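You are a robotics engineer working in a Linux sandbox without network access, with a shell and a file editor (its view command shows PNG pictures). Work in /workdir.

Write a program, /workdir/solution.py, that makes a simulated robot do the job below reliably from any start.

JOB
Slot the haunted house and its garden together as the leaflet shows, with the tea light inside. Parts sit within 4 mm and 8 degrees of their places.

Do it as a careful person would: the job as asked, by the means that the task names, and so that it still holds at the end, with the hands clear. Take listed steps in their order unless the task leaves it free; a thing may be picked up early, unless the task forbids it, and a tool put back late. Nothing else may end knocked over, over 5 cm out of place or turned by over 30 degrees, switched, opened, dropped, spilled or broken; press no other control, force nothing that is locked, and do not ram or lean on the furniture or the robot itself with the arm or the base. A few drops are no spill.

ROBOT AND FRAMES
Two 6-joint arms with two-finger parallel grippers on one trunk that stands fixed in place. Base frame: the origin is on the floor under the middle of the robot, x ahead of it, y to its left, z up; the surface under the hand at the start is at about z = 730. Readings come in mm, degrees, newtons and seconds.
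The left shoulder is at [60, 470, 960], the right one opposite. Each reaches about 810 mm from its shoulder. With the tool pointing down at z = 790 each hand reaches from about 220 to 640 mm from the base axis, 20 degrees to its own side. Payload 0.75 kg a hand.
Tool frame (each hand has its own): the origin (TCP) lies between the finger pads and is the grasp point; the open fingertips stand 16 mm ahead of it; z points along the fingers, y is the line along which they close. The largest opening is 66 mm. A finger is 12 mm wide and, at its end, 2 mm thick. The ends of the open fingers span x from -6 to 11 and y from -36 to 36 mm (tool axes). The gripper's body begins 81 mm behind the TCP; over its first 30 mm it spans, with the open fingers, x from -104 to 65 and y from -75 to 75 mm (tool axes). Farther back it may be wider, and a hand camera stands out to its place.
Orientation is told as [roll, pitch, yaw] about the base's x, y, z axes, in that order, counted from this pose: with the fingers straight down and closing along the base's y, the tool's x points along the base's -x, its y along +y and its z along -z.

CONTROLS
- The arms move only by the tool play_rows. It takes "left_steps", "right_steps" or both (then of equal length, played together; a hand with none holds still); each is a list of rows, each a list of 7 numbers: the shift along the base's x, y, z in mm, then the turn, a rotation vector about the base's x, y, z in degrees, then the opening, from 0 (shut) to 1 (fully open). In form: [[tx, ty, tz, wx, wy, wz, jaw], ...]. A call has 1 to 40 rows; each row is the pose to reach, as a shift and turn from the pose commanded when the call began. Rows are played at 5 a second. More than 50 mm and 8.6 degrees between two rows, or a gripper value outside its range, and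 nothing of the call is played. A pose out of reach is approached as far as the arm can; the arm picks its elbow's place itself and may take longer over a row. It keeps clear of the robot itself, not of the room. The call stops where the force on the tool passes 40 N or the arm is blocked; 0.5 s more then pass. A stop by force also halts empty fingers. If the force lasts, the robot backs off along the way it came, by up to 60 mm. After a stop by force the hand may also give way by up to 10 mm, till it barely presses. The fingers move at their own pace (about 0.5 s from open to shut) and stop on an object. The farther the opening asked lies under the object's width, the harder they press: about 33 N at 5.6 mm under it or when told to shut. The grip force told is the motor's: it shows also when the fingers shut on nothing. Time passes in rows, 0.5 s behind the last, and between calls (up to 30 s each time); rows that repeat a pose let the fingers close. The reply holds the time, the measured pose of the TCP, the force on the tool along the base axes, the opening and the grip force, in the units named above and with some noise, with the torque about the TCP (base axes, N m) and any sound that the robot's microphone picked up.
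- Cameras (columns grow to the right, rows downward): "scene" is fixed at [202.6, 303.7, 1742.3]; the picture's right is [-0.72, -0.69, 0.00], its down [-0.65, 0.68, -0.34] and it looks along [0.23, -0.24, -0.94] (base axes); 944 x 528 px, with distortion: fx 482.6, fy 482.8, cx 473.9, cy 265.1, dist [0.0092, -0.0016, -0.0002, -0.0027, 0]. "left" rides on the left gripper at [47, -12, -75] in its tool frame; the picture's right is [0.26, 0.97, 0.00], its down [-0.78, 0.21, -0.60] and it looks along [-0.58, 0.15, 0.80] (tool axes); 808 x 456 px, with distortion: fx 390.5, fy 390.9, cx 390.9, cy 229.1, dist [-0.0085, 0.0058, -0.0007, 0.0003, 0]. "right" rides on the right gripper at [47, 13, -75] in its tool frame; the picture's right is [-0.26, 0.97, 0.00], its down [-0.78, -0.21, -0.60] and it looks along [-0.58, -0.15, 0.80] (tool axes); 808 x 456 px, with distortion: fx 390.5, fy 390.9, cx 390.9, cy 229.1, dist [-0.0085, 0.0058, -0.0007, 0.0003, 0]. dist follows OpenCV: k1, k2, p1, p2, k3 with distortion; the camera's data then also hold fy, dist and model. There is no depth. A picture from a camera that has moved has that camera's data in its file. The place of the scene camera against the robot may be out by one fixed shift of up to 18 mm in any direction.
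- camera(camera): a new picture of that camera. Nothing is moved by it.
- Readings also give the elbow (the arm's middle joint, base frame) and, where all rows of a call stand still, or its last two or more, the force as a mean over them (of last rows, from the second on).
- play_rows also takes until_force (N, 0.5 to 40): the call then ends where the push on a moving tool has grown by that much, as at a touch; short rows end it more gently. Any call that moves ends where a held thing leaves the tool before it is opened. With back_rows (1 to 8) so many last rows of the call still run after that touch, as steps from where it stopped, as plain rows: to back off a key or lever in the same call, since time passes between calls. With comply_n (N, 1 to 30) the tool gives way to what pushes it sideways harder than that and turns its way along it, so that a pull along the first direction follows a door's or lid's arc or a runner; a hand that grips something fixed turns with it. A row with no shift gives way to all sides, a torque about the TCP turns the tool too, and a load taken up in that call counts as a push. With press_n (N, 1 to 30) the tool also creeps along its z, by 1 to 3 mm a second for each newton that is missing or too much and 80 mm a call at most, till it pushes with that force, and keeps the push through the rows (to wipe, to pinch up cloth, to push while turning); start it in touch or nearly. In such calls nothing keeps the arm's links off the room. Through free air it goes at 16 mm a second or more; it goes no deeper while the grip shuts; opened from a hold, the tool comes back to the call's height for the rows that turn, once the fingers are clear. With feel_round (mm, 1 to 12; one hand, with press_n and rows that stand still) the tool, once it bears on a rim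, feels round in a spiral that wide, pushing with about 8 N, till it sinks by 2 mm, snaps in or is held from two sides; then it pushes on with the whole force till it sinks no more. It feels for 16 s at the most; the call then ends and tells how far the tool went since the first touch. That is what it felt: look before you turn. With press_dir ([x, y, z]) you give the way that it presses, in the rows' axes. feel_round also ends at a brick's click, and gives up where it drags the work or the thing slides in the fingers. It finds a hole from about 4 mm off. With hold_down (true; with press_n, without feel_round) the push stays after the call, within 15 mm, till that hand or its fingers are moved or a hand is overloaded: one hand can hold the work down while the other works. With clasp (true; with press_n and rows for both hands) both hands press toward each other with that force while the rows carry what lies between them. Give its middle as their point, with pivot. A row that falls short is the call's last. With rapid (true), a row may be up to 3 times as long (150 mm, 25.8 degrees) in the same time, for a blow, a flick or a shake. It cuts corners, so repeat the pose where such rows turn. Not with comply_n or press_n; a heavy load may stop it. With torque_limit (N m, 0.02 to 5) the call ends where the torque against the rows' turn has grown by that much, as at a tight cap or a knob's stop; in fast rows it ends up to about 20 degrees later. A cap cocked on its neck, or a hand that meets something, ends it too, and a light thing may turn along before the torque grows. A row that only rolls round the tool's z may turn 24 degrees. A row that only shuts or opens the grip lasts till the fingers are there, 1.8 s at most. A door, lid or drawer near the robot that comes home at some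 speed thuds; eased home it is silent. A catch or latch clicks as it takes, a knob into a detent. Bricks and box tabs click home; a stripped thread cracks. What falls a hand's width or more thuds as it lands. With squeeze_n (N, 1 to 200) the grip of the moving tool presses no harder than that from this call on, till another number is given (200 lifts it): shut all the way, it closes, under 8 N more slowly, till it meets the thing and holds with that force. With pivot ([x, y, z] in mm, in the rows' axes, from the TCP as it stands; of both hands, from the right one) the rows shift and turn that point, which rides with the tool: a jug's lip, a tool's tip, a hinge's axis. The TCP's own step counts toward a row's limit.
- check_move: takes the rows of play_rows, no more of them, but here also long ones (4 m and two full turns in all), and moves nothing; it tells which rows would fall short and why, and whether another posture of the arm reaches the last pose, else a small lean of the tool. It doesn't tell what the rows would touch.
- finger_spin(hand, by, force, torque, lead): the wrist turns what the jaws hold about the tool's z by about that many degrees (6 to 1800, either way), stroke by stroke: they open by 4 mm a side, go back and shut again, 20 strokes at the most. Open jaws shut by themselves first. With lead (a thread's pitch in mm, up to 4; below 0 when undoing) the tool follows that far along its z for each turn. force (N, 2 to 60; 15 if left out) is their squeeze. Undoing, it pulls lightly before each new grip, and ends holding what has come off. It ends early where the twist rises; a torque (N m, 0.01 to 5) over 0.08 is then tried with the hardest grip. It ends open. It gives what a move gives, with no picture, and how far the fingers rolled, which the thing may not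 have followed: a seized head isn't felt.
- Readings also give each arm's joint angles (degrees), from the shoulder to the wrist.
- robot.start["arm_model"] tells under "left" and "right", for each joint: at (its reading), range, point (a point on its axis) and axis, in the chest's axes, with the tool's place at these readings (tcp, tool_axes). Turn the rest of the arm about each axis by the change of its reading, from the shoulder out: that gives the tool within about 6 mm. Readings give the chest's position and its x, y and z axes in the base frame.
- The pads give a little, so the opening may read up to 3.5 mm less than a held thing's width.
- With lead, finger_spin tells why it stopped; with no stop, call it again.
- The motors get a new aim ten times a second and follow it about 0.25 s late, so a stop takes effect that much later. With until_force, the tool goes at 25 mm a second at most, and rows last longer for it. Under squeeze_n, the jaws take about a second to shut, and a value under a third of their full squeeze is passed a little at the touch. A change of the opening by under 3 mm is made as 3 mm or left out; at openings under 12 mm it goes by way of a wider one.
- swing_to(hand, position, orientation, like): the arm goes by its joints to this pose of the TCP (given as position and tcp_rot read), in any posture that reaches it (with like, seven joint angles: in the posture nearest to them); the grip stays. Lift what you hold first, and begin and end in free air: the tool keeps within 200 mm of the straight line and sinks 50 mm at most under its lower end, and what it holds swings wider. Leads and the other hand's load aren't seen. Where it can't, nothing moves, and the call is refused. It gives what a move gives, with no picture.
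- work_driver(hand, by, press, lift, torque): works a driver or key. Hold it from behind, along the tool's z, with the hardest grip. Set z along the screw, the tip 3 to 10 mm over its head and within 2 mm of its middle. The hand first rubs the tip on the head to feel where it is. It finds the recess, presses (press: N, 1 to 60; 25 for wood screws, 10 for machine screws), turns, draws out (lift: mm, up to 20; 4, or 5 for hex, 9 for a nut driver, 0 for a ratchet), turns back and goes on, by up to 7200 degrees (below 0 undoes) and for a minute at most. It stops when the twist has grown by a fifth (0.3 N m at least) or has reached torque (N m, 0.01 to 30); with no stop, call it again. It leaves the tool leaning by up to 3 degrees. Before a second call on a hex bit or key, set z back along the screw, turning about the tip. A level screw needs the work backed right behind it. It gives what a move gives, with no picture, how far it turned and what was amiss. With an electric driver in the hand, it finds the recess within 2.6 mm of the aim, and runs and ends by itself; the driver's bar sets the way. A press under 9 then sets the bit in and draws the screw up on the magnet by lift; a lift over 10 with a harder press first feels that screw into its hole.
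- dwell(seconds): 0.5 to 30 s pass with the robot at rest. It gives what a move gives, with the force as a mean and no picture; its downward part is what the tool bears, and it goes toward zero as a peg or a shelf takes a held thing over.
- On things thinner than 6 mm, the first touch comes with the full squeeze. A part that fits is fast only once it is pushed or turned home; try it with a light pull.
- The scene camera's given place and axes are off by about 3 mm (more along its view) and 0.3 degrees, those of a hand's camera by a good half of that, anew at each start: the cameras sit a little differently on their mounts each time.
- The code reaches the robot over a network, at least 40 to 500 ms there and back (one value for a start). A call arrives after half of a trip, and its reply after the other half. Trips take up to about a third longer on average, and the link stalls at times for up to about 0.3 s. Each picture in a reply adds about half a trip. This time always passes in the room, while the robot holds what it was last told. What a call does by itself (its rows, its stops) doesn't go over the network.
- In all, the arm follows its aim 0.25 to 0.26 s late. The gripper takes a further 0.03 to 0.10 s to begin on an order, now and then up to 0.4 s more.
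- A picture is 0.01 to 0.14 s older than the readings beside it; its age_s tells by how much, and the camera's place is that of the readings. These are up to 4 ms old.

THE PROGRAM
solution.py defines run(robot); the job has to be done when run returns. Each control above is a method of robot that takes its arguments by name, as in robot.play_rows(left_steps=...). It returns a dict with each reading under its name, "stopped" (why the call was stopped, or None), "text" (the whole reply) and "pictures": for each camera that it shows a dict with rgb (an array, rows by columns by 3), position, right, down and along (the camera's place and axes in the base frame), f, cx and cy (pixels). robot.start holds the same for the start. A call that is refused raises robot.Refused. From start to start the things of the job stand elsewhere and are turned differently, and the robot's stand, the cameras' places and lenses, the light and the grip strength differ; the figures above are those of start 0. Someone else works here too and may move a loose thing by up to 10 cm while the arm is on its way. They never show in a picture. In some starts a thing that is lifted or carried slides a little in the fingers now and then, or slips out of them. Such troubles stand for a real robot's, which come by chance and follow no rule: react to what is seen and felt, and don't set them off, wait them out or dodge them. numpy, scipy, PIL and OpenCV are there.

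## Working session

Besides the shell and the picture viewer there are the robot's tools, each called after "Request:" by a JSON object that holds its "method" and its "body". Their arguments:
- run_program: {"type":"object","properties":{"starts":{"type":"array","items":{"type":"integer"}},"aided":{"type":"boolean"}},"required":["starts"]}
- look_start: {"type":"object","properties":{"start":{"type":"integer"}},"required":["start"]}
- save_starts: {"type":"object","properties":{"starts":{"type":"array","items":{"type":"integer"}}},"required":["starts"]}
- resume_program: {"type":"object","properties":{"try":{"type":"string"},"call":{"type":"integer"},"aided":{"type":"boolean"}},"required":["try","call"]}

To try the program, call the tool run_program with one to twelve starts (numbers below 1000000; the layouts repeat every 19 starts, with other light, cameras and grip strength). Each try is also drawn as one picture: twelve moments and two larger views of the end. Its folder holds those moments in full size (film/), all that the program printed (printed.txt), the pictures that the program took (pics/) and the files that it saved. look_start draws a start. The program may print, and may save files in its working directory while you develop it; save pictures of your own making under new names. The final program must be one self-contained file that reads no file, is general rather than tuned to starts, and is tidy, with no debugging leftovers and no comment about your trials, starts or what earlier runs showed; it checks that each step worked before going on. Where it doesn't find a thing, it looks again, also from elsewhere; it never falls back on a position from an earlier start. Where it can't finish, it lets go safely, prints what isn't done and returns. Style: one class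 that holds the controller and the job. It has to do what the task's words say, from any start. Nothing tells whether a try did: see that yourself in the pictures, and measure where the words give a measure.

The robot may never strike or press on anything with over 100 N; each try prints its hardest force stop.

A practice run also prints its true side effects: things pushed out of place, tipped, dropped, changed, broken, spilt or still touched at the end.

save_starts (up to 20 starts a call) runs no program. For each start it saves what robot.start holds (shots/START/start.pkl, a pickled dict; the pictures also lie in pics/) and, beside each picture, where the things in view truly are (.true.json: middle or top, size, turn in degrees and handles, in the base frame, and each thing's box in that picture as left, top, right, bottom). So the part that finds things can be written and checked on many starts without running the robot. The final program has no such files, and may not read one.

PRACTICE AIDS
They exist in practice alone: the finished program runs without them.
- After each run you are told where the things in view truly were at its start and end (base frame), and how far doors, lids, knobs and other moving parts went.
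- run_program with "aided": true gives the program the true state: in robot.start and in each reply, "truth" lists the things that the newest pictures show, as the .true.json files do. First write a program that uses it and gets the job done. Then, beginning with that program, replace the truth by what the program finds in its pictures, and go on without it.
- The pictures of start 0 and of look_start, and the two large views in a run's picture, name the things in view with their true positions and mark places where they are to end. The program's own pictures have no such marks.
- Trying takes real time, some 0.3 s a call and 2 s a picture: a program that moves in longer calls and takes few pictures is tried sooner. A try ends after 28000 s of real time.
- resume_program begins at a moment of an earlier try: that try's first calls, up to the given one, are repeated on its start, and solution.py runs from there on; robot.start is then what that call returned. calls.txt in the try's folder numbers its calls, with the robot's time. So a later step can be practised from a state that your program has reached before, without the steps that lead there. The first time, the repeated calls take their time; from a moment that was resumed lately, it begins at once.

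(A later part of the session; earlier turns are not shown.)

Request:
{"method": "run_program", "body": {"starts": [108,109,110,111,112,113,114,115,116,118,119,120]}}

```text
start 108: the program ran to its end; ended at 1758 s after 599 calls; force stops 0; side effects: none; picture: runs/033_start108/film.png
truly, at the start (base frame, mm): garden base middle [485.0, -105.0, 745.0], turned -90.0 degrees; door wall middle [615.0, 130.0, 804.0], turned -90.0 degrees; window wall middle [615.0, 257.0, 804.0], turned -90.0 degrees; side wall middle [550.0, 130.0, 772.0], turned -90.0 degrees; side wall middle [550.0, 257.0, 772.0], turned -90.0 degrees; black tree middle [615.0, -340.0, 797.0], turned -90.0 degrees; brown tree middle [616.0, -455.0, 792.0], turned -90.0 degrees; card ghost middle [550.0, -340.0, 775.0], turned -90.0 degrees; card pumpkin middle [490.0, -465.0, 767.0], turned -90.0 degrees; gravestone middle [490.0, -320.0, 768.0], turned -90.0 degrees; gravestone middle [490.0, -390.0, 768.0], turned -90.0 degrees; fence middle [490.0, 130.0, 763.0], turned -90.0 degrees; fence middle [490.0, 257.0, 763.0], turned -90.0 degrees; card bat middle [550.0, -440.0, 763.0], turned -90.0 degrees; tea light middle [345.0, -340.0, 756.0], turned -174.0 degrees; roof middle [357.0, 121.0, 781.0], turned 2.0 degrees
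truly, at the end (base frame, mm): garden base middle [449.0, -102.0, 745.0], turned -77.0 degrees; door wall middle [450.0, -86.0, 804.0], turned -77.0 degrees; window wall middle [516.0, -70.0, 804.0], turned -77.0 degrees; side wall middle [493.0, -119.0, 782.0], turned 13.0 degrees; side wall middle [474.0, -38.0, 783.0], turned -167.0 degrees; black tree middle [522.0, -186.0, 797.0], turned -77.0 degrees; brown tree middle [522.0, -185.0, 802.0], turned -167.0 degrees; card ghost middle [386.0, 5.0, 775.0], turned -77.0 degrees; card pumpkin middle [399.0, -50.0, 767.0], turned -77.0 degrees; gravestone middle [438.0, -223.0, 768.0], turned 103.0 degrees; gravestone middle [425.0, -165.0, 768.0], turned 103.0 degrees; fence middle [389.0, -202.0, 763.0], turned -77.0 degrees; fence middle [348.0, -27.0, 763.0], turned 103.0 degrees; card bat middle [483.0, -78.0, 903.0], turned 103.0 degrees; roof middle [484.0, -78.0, 849.0], turned -77.0 degrees; tower middle [473.0, 23.0, 798.0], turned 103.0 degrees
All parts are in their places.
17 set 1757.5 cpu 153

start 109: the program ran to its end; ended at 1512 s after 598 calls; force stops 0; side effects: none; picture: runs/033_start109/film.png
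truly, at the start (base frame, mm): garden base middle [484.0, 46.0, 745.0], turned -91.0 degrees; door wall middle [616.0, 280.0, 804.0], turned -91.0 degrees; window wall middle [618.0, 407.0, 804.0], turned -91.0 degrees; side wall middle [551.0, 281.0, 772.0], turned -91.0 degrees; side wall middle [553.0, 408.0, 772.0], turned -91.0 degrees; black tree middle [611.0, -190.0, 797.0], turned -91.0 degrees; brown tree middle [611.0, -305.0, 792.0], turned -91.0 degrees; card ghost middle [546.0, -189.0, 775.0], turned -91.0 degrees; card pumpkin middle [485.0, -314.0, 767.0], turned -91.0 degrees; gravestone middle [487.0, -169.0, 768.0], turned -91.0 degrees; gravestone middle [486.0, -239.0, 768.0], turned -91.0 degrees; fence middle [491.0, 281.0, 763.0], turned -91.0 degrees; fence middle [493.0, 408.0, 763.0], turned -91.0 degrees; card bat middle [545.0, -289.0, 763.0], turned -91.0 degrees; tea light middle [332.0, 144.0, 756.0], turned -94.0 degrees; roof middle [364.0, 378.0, 781.0], turned 135.0 degrees
truly, at the end (base frame, mm): garden base middle [455.0, 65.0, 745.0], turned -88.0 degrees; door wall middle [459.0, 81.0, 804.0], turned -88.0 degrees; side wall middle [494.0, 40.0, 782.0], turned 2.0 degrees; side wall middle [491.0, 124.0, 782.0], turned -178.0 degrees; black tree middle [510.0, -30.0, 797.0], turned -88.0 degrees; brown tree middle [510.0, -30.0, 802.0], turned -178.0 degrees; card ghost middle [414.0, 182.0, 775.0], turned -89.0 degrees; card pumpkin middle [416.0, 126.0, 767.0], turned -88.0 degrees; gravestone middle [421.0, -52.0, 768.0], turned -88.0 degrees; gravestone middle [419.0, 9.0, 768.0], turned -88.0 degrees; fence middle [376.0, -22.0, 763.0], turned -88.0 degrees; fence middle [371.0, 157.0, 763.0], turned 92.0 degrees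; card bat middle [494.0, 82.0, 903.0], turned -88.0 degrees; roof middle [493.0, 82.0, 849.0], turned -88.0 degrees; tower middle [502.0, 183.0, 798.0], turned 92.0 degrees; spire middle [502.0, 182.0, 881.0], turned -178.0 degrees
All parts are in their places.
17 set 1511.5 cpu 154

start 110: the program ran to its end; ended at 1708 s after 653 calls; force stops 0; side effects: none; picture: runs/033_start110/film.png
truly, at the start (base frame, mm): garden base middle [482.0, 50.0, 745.0], turned -91.0 degrees; door wall middle [614.0, 283.0, 804.0], turned -91.0 degrees; window wall middle [616.0, 410.0, 804.0], turned -91.0 degrees; side wall middle [549.0, 284.0, 772.0], turned -91.0 degrees; side wall middle [551.0, 411.0, 772.0], turned -91.0 degrees; black tree middle [609.0, -187.0, 797.0], turned -91.0 degrees; brown tree middle [608.0, -302.0, 792.0], turned -91.0 degrees; card ghost middle [544.0, -186.0, 775.0], turned -91.0 degrees; card pumpkin middle [482.0, -310.0, 767.0], turned -91.0 degrees; gravestone middle [484.0, -165.0, 768.0], turned -91.0 degrees; gravestone middle [483.0, -235.0, 768.0], turned -91.0 degrees; fence middle [489.0, 285.0, 763.0], turned -91.0 degrees; fence middle [491.0, 412.0, 763.0], turned -91.0 degrees; card bat middle [543.0, -286.0, 763.0], turned -91.0 degrees; tea light middle [341.0, -166.0, 756.0], turned -19.0 degrees; roof middle [347.0, 341.0, 781.0], turned -107.0 degrees
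truly, at the end (base frame, mm): garden base middle [450.0, 73.0, 745.0], turned -89.0 degrees; door wall middle [454.0, 89.0, 804.0], turned -89.0 degrees; window wall middle [522.0, 90.0, 804.0], turned -89.0 degrees; side wall middle [489.0, 47.0, 782.0], turned 1.0 degrees; side wall middle [487.0, 131.0, 782.0], turned 1.0 degrees; black tree middle [505.0, -23.0, 797.0], turned -89.0 degrees; brown tree middle [505.0, -23.0, 802.0], turned -178.0 degrees; card ghost middle [410.0, 190.0, 775.0], turned -88.0 degrees; card pumpkin middle [411.0, 134.0, 767.0], turned -89.0 degrees; gravestone middle [415.0, -43.0, 768.0], turned -89.0 degrees; gravestone middle [414.0, 17.0, 768.0], turned -88.0 degrees; fence middle [370.0, -14.0, 763.0], turned -89.0 degrees; fence middle [366.0, 166.0, 763.0], turned 91.0 degrees; card bat middle [489.0, 89.0, 903.0], turned -89.0 degrees; roof middle [489.0, 90.0, 849.0], turned 91.0 degrees; tower middle [498.0, 190.0, 798.0], turned 91.0 degrees
All parts are in their places.
17 set 1708.1 cpu 168

start 111: the program ran to its end; ended at 1676 s after 632 calls; force stops 0; side effects: none; picture: runs/033_start111/film.png
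truly, at the start (base frame, mm): garden base middle [485.0, 45.0, 745.0], turned -90.0 degrees; door wall middle [615.0, 280.0, 804.0], turned -90.0 degrees; window wall middle [615.0, 407.0, 804.0], turned -90.0 degrees; side wall middle [550.0, 280.0, 772.0], turned -90.0 degrees; side wall middle [550.0, 407.0, 772.0], turned -90.0 degrees; black tree middle [615.0, -190.0, 797.0], turned -90.0 degrees; brown tree middle [616.0, -305.0, 792.0], turned -90.0 degrees; card ghost middle [550.0, -190.0, 775.0], turned -90.0 degrees; card pumpkin middle [490.0, -315.0, 767.0], turned -90.0 degrees; gravestone middle [490.0, -170.0, 768.0], turned -90.0 degrees; gravestone middle [490.0, -240.0, 768.0], turned -90.0 degrees; fence middle [490.0, 280.0, 763.0], turned -90.0 degrees; fence middle [490.0, 407.0, 763.0], turned -90.0 degrees; card bat middle [550.0, -290.0, 763.0], turned -90.0 degrees; tea light middle [310.0, -125.0, 756.0], turned -87.0 degrees; roof middle [373.0, 272.0, 781.0], turned 20.0 degrees
truly, at the end (base frame, mm): garden base middle [452.0, 66.0, 745.0], turned -101.0 degrees; door wall middle [459.0, 81.0, 804.0], turned -101.0 degrees; window wall middle [525.0, 68.0, 804.0], turned -101.0 degrees; side wall middle [484.0, 33.0, 782.0], turned -11.0 degrees; side wall middle [500.0, 115.0, 782.0], turned 169.0 degrees; black tree middle [484.0, -39.0, 797.0], turned -101.0 degrees; brown tree middle [485.0, -39.0, 802.0], turned 169.0 degrees; card ghost middle [437.0, 189.0, 775.0], turned -100.0 degrees; card pumpkin middle [426.0, 134.0, 767.0], turned 79.0 degrees; gravestone middle [392.0, -40.0, 768.0], turned -101.0 degrees; gravestone middle [404.0, 18.0, 768.0], turned 79.0 degrees; fence middle [355.0, -1.0, 763.0], turned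 -101.0 degrees; fence middle [389.0, 175.0, 763.0], turned 79.0 degrees; card bat middle [492.0, 74.0, 903.0], turned -101.0 degrees; roof middle [492.0, 74.0, 849.0], turned -101.0 degrees; tower middle [523.0, 171.0, 798.0], turned 169.0 degrees
All parts are in their places.
17 set 1676.2 cpu 174

start 112: the program ran to its end; ended at 1652 s after 678 calls; force stops 0; side effects: house tree2 is still touched; picture: runs/033_start112/film.png
truly, at the start (base frame, mm): garden base middle [485.0, -105.0, 745.0], turned -90.0 degrees; door wall middle [615.0, 130.0, 804.0], turned -90.0 degrees; window wall middle [615.0, 257.0, 804.0], turned -90.0 degrees; side wall middle [550.0, 130.0, 772.0], turned -90.0 degrees; side wall middle [550.0, 257.0, 772.0], turned -90.0 degrees; black tree middle [615.0, -340.0, 797.0], turned -90.0 degrees; brown tree middle [616.0, -455.0, 792.0], turned -90.0 degrees; card ghost middle [550.0, -340.0, 775.0], turned -90.0 degrees; card pumpkin middle [490.0, -465.0, 767.0], turned -90.0 degrees; gravestone middle [490.0, -320.0, 768.0], turned -90.0 degrees; gravestone middle [490.0, -390.0, 768.0], turned -90.0 degrees; fence middle [490.0, 130.0, 763.0], turned -90.0 degrees; fence middle [490.0, 257.0, 763.0], turned -90.0 degrees; card bat middle [550.0, -440.0, 763.0], turned -90.0 degrees; tea light middle [315.0, -229.0, 756.0], turned -98.0 degrees; roof middle [370.0, 180.0, 781.0], turned -25.0 degrees
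truly, at the end (base frame, mm): garden base middle [448.0, -99.0, 745.0], turned -77.0 degrees; door wall middle [448.0, -83.0, 804.0], turned -77.0 degrees; window wall middle [514.0, -68.0, 804.0], turned -77.0 degrees; side wall middle [490.0, -116.0, 782.0], turned 13.0 degrees; side wall middle [472.0, -35.0, 782.0], turned -167.0 degrees; black tree middle [585.0, -216.0, 751.0], turned -150.0 degrees; brown tree middle [520.0, -183.0, 914.0], turned -166.0 degrees; card ghost middle [529.0, -343.0, 775.0], turned -105.0 degrees; card pumpkin middle [438.0, -448.0, 767.0], turned -105.0 degrees; gravestone middle [476.0, -308.0, 768.0], turned -105.0 degrees; gravestone middle [458.0, -375.0, 768.0], turned -105.0 degrees; fence middle [490.0, 130.0, 763.0], turned -90.0 degrees; fence middle [489.0, 257.0, 763.0], turned -90.0 degrees; card bat middle [485.0, -74.0, 903.0], turned 102.0 degrees; roof middle [486.0, -74.0, 849.0], turned -77.0 degrees; tower middle [471.0, 25.0, 798.0], turned 103.0 degrees
At the bat: the bat doesn't go home.
At the black tree: the right arm finds no free way.
At the brown tree: the brown tree isn't seen over the black tree.
At the brown tree: the brown tree isn't seen over the black tree.
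At the brown tree: the brown tree isn't seen over the black tree.
At the brown tree: the brown tree isn't seen over the black tree.
At the brown tree: the brown tree isn't seen over the black tree.
At the brown tree: the brown tree isn't seen over the black tree.
FAIL too many mishaps
10 set 1651.9 cpu 166

start 113: the program ran to its end; ended at 49 s after 18 calls; force stops 0; side effects: none; picture: runs/033_start113/film.png
truly, at the start (base frame, mm): garden base middle [475.0, -109.0, 745.0], turned -91.0 degrees; door wall middle [608.0, 125.0, 804.0], turned -91.0 degrees; window wall middle [610.0, 252.0, 804.0], turned -91.0 degrees; side wall middle [543.0, 126.0, 772.0], turned -91.0 degrees; side wall middle [545.0, 253.0, 772.0], turned -91.0 degrees; black tree middle [602.0, -345.0, 797.0], turned -91.0 degrees; brown tree middle [602.0, -460.0, 792.0], turned -91.0 degrees; card ghost middle [537.0, -344.0, 775.0], turned -91.0 degrees; card pumpkin middle [476.0, -469.0, 767.0], turned -91.0 degrees; gravestone middle [478.0, -324.0, 768.0], turned -91.0 degrees; gravestone middle [477.0, -394.0, 768.0], turned -91.0 degrees; fence middle [483.0, 126.0, 763.0], turned -91.0 degrees; fence middle [485.0, 253.0, 763.0], turned -91.0 degrees; card bat middle [536.0, -444.0, 763.0], turned -91.0 degrees; tea light middle [290.0, -285.0, 756.0], turned -132.0 degrees; roof middle [395.0, 298.0, 776.0], turned 92.0 degrees
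truly, at the end (base frame, mm): garden base middle [475.0, -109.0, 745.0], turned -91.0 degrees; door wall middle [608.0, 125.0, 804.0], turned -91.0 degrees; window wall middle [610.0, 252.0, 804.0], turned -91.0 degrees; side wall middle [543.0, 126.0, 772.0], turned -91.0 degrees; side wall middle [545.0, 253.0, 772.0], turned -91.0 degrees; black tree middle [602.0, -345.0, 797.0], turned -91.0 degrees; brown tree middle [602.0, -460.0, 792.0], turned -91.0 degrees; card ghost middle [537.0, -344.0, 775.0], turned -91.0 degrees; card pumpkin middle [476.0, -469.0, 767.0], turned -91.0 degrees; gravestone middle [478.0, -324.0, 768.0], turned -91.0 degrees; gravestone middle [477.0, -394.0, 768.0], turned -91.0 degrees; fence middle [483.0, 126.0, 763.0], turned -91.0 degrees; fence middle [485.0, 253.0, 763.0], turned -91.0 degrees; card bat middle [536.0, -444.0, 763.0], turned -91.0 degrees; tea light middle [290.0, -285.0, 756.0], turned -132.0 degrees; roof middle [395.0, 298.0, 776.0], turned 92.0 degrees
At the tea light: the left camera gets no view.
  r = _umath_linalg.det(a, signature=signature)
At the tea light: SVD did not converge.
At the tea light: SVD did not converge.
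At the tea light: SVD did not converge.
At the tea light: SVD did not converge.
At the tea light: SVD did not converge.
FAIL too many mishaps
0 set 48.2 cpu 8

start 114: the program ran to its end; ended at 1686 s after 608 calls; force stops 0; side effects: none; picture: runs/033_start114/film.png
truly, at the start (base frame, mm): garden base middle [457.0, 50.0, 745.0], turned 12.0 degrees; door wall middle [615.0, 280.0, 804.0], turned -90.0 degrees; window wall middle [615.0, 407.0, 804.0], turned -90.0 degrees; side wall middle [550.0, 280.0, 772.0], turned -90.0 degrees; side wall middle [550.0, 407.0, 772.0], turned -90.0 degrees; black tree middle [615.0, -190.0, 797.0], turned -90.0 degrees; brown tree middle [616.0, -305.0, 792.0], turned -90.0 degrees; card ghost middle [550.0, -190.0, 775.0], turned -90.0 degrees; card pumpkin middle [490.0, -315.0, 767.0], turned -90.0 degrees; gravestone middle [490.0, -170.0, 768.0], turned -90.0 degrees; gravestone middle [490.0, -240.0, 768.0], turned -90.0 degrees; fence middle [490.0, 280.0, 763.0], turned -90.0 degrees; fence middle [490.0, 407.0, 763.0], turned -90.0 degrees; card bat middle [550.0, -290.0, 763.0], turned -90.0 degrees; tea light middle [367.0, -142.0, 756.0], turned 148.0 degrees; roof middle [387.0, 355.0, 781.0], turned 22.0 degrees
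truly, at the end (base frame, mm): garden base middle [425.0, 34.0, 745.0], turned 1.0 degrees; door wall middle [410.0, 37.0, 804.0], turned 1.0 degrees; window wall middle [408.0, 106.0, 804.0], turned 1.0 degrees; side wall middle [451.0, 73.0, 782.0], turned -89.0 degrees; side wall middle [367.0, 71.0, 782.0], turned 91.0 degrees; black tree middle [522.0, 88.0, 797.0], turned 1.0 degrees; brown tree middle [523.0, 88.0, 802.0], turned -89.0 degrees; card ghost middle [308.0, -7.0, 775.0], turned -178.0 degrees; card pumpkin middle [364.0, -6.0, 767.0], turned 1.0 degrees; gravestone middle [542.0, -2.0, 768.0], turned -179.0 degrees; gravestone middle [482.0, -3.0, 768.0], turned -179.0 degrees; fence middle [512.0, -46.0, 763.0], turned -179.0 degrees; fence middle [332.0, -51.0, 763.0], turned -179.0 degrees; card bat middle [409.0, 72.0, 903.0], turned -179.0 degrees; roof middle [409.0, 72.0, 849.0], turned 1.0 degrees; tower middle [308.0, 81.0, 798.0], turned -89.0 degrees
All parts are in their places.
17 set 1686.0 cpu 155

start 115: the program ran to its end; ended at 1552 s after 609 calls; force stops 0; side effects: none; picture: runs/033_start115/film.png
truly, at the start (base frame, mm): garden base middle [430.0, 42.0, 745.0], turned -90.0 degrees; door wall middle [560.0, 276.0, 804.0], turned -90.0 degrees; window wall middle [560.0, 403.0, 804.0], turned -90.0 degrees; side wall middle [495.0, 277.0, 772.0], turned -90.0 degrees; side wall middle [495.0, 404.0, 772.0], turned -90.0 degrees; black tree middle [559.0, -194.0, 797.0], turned -90.0 degrees; brown tree middle [560.0, -309.0, 792.0], turned -90.0 degrees; card ghost middle [494.0, -193.0, 775.0], turned -90.0 degrees; card pumpkin middle [434.0, -318.0, 767.0], turned -90.0 degrees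; gravestone middle [434.0, -173.0, 768.0], turned -90.0 degrees; gravestone middle [434.0, -243.0, 768.0], turned -90.0 degrees; fence middle [435.0, 277.0, 763.0], turned -90.0 degrees; fence middle [435.0, 404.0, 763.0], turned -90.0 degrees; card bat middle [494.0, -293.0, 763.0], turned -90.0 degrees; tea light middle [281.0, -13.0, 756.0], turned 29.0 degrees; roof middle [306.0, 295.0, 781.0], turned -64.0 degrees
truly, at the end (base frame, mm): garden base middle [430.0, 43.0, 745.0], turned -90.0 degrees; door wall middle [434.0, 58.0, 804.0], turned -90.0 degrees; window wall middle [502.0, 58.0, 804.0], turned 90.0 degrees; side wall middle [468.0, 16.0, 782.0], turned -180.0 degrees; side wall middle [468.0, 100.0, 782.0], turned -180.0 degrees; black tree middle [482.0, -55.0, 797.0], turned -90.0 degrees; brown tree middle [483.0, -55.0, 802.0], turned 180.0 degrees; card ghost middle [392.0, 161.0, 775.0], turned -90.0 degrees; card pumpkin middle [392.0, 105.0, 767.0], turned 90.0 degrees; gravestone middle [393.0, -73.0, 768.0], turned -90.0 degrees; gravestone middle [392.0, -13.0, 768.0], turned 91.0 degrees; fence middle [348.0, -43.0, 763.0], turned -90.0 degrees; fence middle [348.0, 137.0, 763.0], turned 90.0 degrees; card bat middle [470.0, 58.0, 903.0], turned -90.0 degrees; roof middle [470.0, 58.0, 849.0], turned 90.0 degrees; tower middle [480.0, 159.0, 798.0], turned 90.0 degrees
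All parts are in their places.
17 set 1552.0 cpu 142

start 116: the program ran to its end; ended at 1744 s after 612 calls; force stops 0; side effects: none; picture: runs/033_start116/film.png
truly, at the start (base frame, mm): garden base middle [508.0, -53.0, 745.0], turned -92.0 degrees; door wall middle [645.0, 178.0, 804.0], turned -92.0 degrees; window wall middle [648.0, 305.0, 804.0], turned -92.0 degrees; side wall middle [580.0, 180.0, 772.0], turned -92.0 degrees; side wall middle [583.0, 307.0, 772.0], turned -92.0 degrees; black tree middle [631.0, -292.0, 797.0], turned -92.0 degrees; brown tree middle [628.0, -407.0, 792.0], turned -92.0 degrees; card ghost middle [566.0, -290.0, 775.0], turned -92.0 degrees; card pumpkin middle [502.0, -413.0, 767.0], turned -92.0 degrees; gravestone middle [506.0, -268.0, 768.0], turned -92.0 degrees; gravestone middle [504.0, -338.0, 768.0], turned -92.0 degrees; fence middle [520.0, 182.0, 763.0], turned -92.0 degrees; fence middle [524.0, 309.0, 763.0], turned -92.0 degrees; card bat middle [563.0, -390.0, 763.0], turned -92.0 degrees; tea light middle [387.0, -255.0, 756.0], turned 16.0 degrees; roof middle [410.0, 288.0, 781.0], turned 50.0 degrees
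truly, at the end (base frame, mm): garden base middle [460.0, -76.0, 745.0], turned -70.0 degrees; door wall middle [459.0, -60.0, 804.0], turned -70.0 degrees; side wall middle [505.0, -88.0, 782.0], turned 20.0 degrees; side wall middle [477.0, -9.0, 782.0], turned -160.0 degrees; black tree middle [542.0, -151.0, 797.0], turned -70.0 degrees; brown tree middle [542.0, -151.0, 802.0], turned -160.0 degrees; card ghost middle [384.0, 23.0, 775.0], turned -71.0 degrees; card pumpkin middle [403.0, -30.0, 767.0], turned 110.0 degrees; gravestone middle [463.0, -198.0, 768.0], turned -70.0 degrees; gravestone middle [443.0, -142.0, 768.0], turned -70.0 degrees; fence middle [411.0, -184.0, 763.0], turned -71.0 degrees; fence middle [351.0, -14.0, 763.0], turned 110.0 degrees; card bat middle [491.0, -49.0, 903.0], turned -70.0 degrees; tea light middle [491.0, -49.0, 764.0], turned 111.0 degrees; roof middle [491.0, -49.0, 849.0], turned -70.0 degrees; tower middle [468.0, 50.0, 798.0], turned 19.0 degrees
All parts are in their places.
17 set 1744.2 cpu 151

start 118: the program ran to its end; ended at 1560 s after 603 calls; force stops 0; side effects: none; picture: runs/033_start118/film.png
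truly, at the start (base frame, mm): garden base middle [438.0, -6.0, 745.0], turned -88.0 degrees; door wall middle [561.0, 233.0, 804.0], turned -88.0 degrees; window wall middle [557.0, 360.0, 804.0], turned -88.0 degrees; side wall middle [496.0, 231.0, 772.0], turned -88.0 degrees; side wall middle [492.0, 358.0, 772.0], turned -88.0 degrees; black tree middle [575.0, -237.0, 797.0], turned -88.0 degrees; brown tree middle [579.0, -352.0, 792.0], turned -88.0 degrees; card ghost middle [510.0, -239.0, 775.0], turned -88.0 degrees; card pumpkin middle [454.0, -366.0, 767.0], turned -88.0 degrees; gravestone middle [450.0, -221.0, 768.0], turned -88.0 degrees; gravestone middle [452.0, -291.0, 768.0], turned -88.0 degrees; fence middle [436.0, 229.0, 763.0], turned -88.0 degrees; fence middle [432.0, 356.0, 763.0], turned -88.0 degrees; card bat middle [513.0, -339.0, 763.0], turned -88.0 degrees; tea light middle [295.0, -90.0, 756.0], turned -110.0 degrees; roof middle [319.0, 292.0, 781.0], turned 43.0 degrees
truly, at the end (base frame, mm): garden base middle [403.0, -26.0, 745.0], turned -75.0 degrees; door wall middle [403.0, -11.0, 804.0], turned -75.0 degrees; window wall middle [468.0, 6.0, 804.0], turned -75.0 degrees; side wall middle [446.0, -43.0, 783.0], turned 15.0 degrees; side wall middle [425.0, 38.0, 782.0], turned 15.0 degrees; black tree middle [478.0, -108.0, 797.0], turned -75.0 degrees; brown tree middle [478.0, -108.0, 802.0], turned -165.0 degrees; card ghost middle [336.0, 79.0, 775.0], turned -75.0 degrees; card pumpkin middle [350.0, 24.0, 767.0], turned 104.0 degrees; gravestone middle [396.0, -149.0, 768.0], turned -75.0 degrees; gravestone middle [381.0, -90.0, 768.0], turned 105.0 degrees; fence middle [345.0, -130.0, 763.0], turned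 -75.0 degrees; fence middle [300.0, 45.0, 763.0], turned 105.0 degrees; card bat middle [437.0, -2.0, 903.0], turned -75.0 degrees; roof middle [437.0, -2.0, 849.0], turned -75.0 degrees; tower middle [422.0, 99.0, 798.0], turned 104.0 degrees
All parts are in their places.
17 set 1560.0 cpu 143

start 119: the program ran to its end; ended at 1785 s after 645 calls; force stops 0; side effects: none; picture: runs/033_start119/film.png
truly, at the start (base frame, mm): garden base middle [453.0, -54.0, 745.0], turned -90.0 degrees; door wall middle [583.0, 181.0, 804.0], turned -90.0 degrees; window wall middle [584.0, 308.0, 804.0], turned -90.0 degrees; side wall middle [518.0, 181.0, 772.0], turned -90.0 degrees; side wall middle [519.0, 308.0, 772.0], turned -90.0 degrees; black tree middle [582.0, -289.0, 797.0], turned -90.0 degrees; brown tree middle [583.0, -404.0, 792.0], turned -90.0 degrees; card ghost middle [517.0, -289.0, 775.0], turned -90.0 degrees; card pumpkin middle [457.0, -414.0, 767.0], turned -90.0 degrees; gravestone middle [457.0, -269.0, 768.0], turned -90.0 degrees; gravestone middle [457.0, -339.0, 768.0], turned -90.0 degrees; fence middle [458.0, 181.0, 763.0], turned -90.0 degrees; fence middle [459.0, 308.0, 763.0], turned -90.0 degrees; card bat middle [517.0, -389.0, 763.0], turned -90.0 degrees; tea light middle [300.0, 43.0, 756.0], turned 77.0 degrees; roof middle [352.0, 289.0, 781.0], turned 71.0 degrees
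truly, at the end (base frame, mm): garden base middle [418.0, -52.0, 745.0], turned -78.0 degrees; door wall middle [419.0, -37.0, 804.0], turned -78.0 degrees; side wall middle [461.0, -70.0, 783.0], turned 12.0 degrees; side wall middle [443.0, 12.0, 782.0], turned 13.0 degrees; black tree middle [490.0, -136.0, 797.0], turned -78.0 degrees; brown tree middle [490.0, -136.0, 802.0], turned -168.0 degrees; card ghost middle [355.0, 56.0, 775.0], turned -77.0 degrees; card pumpkin middle [367.0, 1.0, 767.0], turned 102.0 degrees; gravestone middle [406.0, -173.0, 768.0], turned -78.0 degrees; gravestone middle [393.0, -115.0, 768.0], turned 102.0 degrees; fence middle [357.0, -153.0, 763.0], turned -78.0 degrees; fence middle [318.0, 23.0, 763.0], turned 103.0 degrees; card bat middle [451.0, -30.0, 903.0], turned 103.0 degrees; roof middle [451.0, -30.0, 849.0], turned -78.0 degrees; tower middle [442.0, 72.0, 798.0], turned -167.0 degrees; spire middle [441.0, 72.0, 881.0], turned -166.0 degrees
At the tower: the right arm stopped: stopped in row 10 (right hand): the held thing left the tool; the commanded pose is now the measured one.
All parts are in their places.
17 set 1784.9 cpu 159

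start 120: the program ran to its end; ended at 1876 s after 752 calls; force stops 0; side effects: none; picture: runs/033_start120/film.png
truly, at the start (base frame, mm): garden base middle [468.0, -105.0, 745.0], turned -89.0 degrees; door wall middle [595.0, 131.0, 804.0], turned -89.0 degrees; window wall middle [593.0, 258.0, 804.0], turned -89.0 degrees; side wall middle [530.0, 130.0, 772.0], turned -89.0 degrees; side wall middle [528.0, 257.0, 772.0], turned -89.0 degrees; black tree middle [601.0, -339.0, 797.0], turned -89.0 degrees; brown tree middle [603.0, -454.0, 792.0], turned -89.0 degrees; card ghost middle [536.0, -340.0, 775.0], turned -89.0 degrees; card pumpkin middle [477.0, -465.0, 767.0], turned -89.0 degrees; gravestone middle [475.0, -320.0, 768.0], turned -89.0 degrees; gravestone middle [476.0, -390.0, 768.0], turned -89.0 degrees; fence middle [470.0, 130.0, 763.0], turned -89.0 degrees; card bat middle [537.0, -440.0, 763.0], turned -89.0 degrees; tea light middle [417.0, -315.0, 756.0], turned -104.0 degrees; roof middle [345.0, 187.0, 781.0], turned 39.0 degrees; tower middle [411.0, -617.0, 748.0], turned -163.0 degrees
truly, at the end (base frame, mm): garden base middle [432.0, -102.0, 745.0], turned -77.0 degrees; door wall middle [431.0, -86.0, 804.0], turned -77.0 degrees; window wall middle [497.0, -70.0, 804.0], turned -77.0 degrees; side wall middle [475.0, -119.0, 782.0], turned -167.0 degrees; side wall middle [455.0, -37.0, 782.0], turned -167.0 degrees; black tree middle [506.0, -184.0, 797.0], turned -77.0 degrees; brown tree middle [506.0, -184.0, 802.0], turned -166.0 degrees; card ghost middle [367.0, 5.0, 775.0], turned -77.0 degrees; card pumpkin middle [380.0, -50.0, 767.0], turned 104.0 degrees; gravestone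 middle [422.0, -223.0, 768.0], turned -77.0 degrees; gravestone middle [408.0, -164.0, 768.0], turned 103.0 degrees; fence middle [372.0, -204.0, 763.0], turned -77.0 degrees; fence middle [330.0, -28.0, 763.0], turned -77.0 degrees; card bat middle [466.0, -77.0, 903.0], turned 103.0 degrees; roof middle [467.0, -77.0, 849.0], turned 103.0 degrees; tower middle [454.0, 23.0, 798.0], turned -76.0 degrees
At the bat: the bat doesn't go home.
At the bat: the bat doesn't go home.
All parts are in their places.
17 set 1875.8 cpu 196
```

```bash
cd /workdir && wc -l src/*.py && cat dev/conf.json && ls runs | tail -15 && cat runs/033_start113/printed.txt | head -50
```

```text
   128 src/a_geom.py
   101 src/b_arm.py
   308 src/c_shapes.py
   319 src/d_vision.py
   272 src/e_space.py
   547 src/f_job.py
   215 src/g_job.py
   583 src/h_job.py
  2473 total
{"keep":false,"maxfail":6}
032_start97
032_start98
032_start99
033_start108
033_start109
033_start110
033_start111
033_start112
033_start113
033_start114
033_start115
033_start116
033_start118
033_start119
033_start120
At the tea light: the left camera gets no view.
numpy/linalg/_linalg.py:2431: RuntimeWarning: invalid value encountered in det
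  r = _umath_linalg.det(a, signature=signature)
At the tea light: SVD did not converge.
At the tea light: SVD did not converge.
At the tea light: SVD did not converge.
At the tea light: SVD did not converge.
At the tea light: SVD did not converge.
FAIL too many mishaps
0 set 48.2 cpu 8
```

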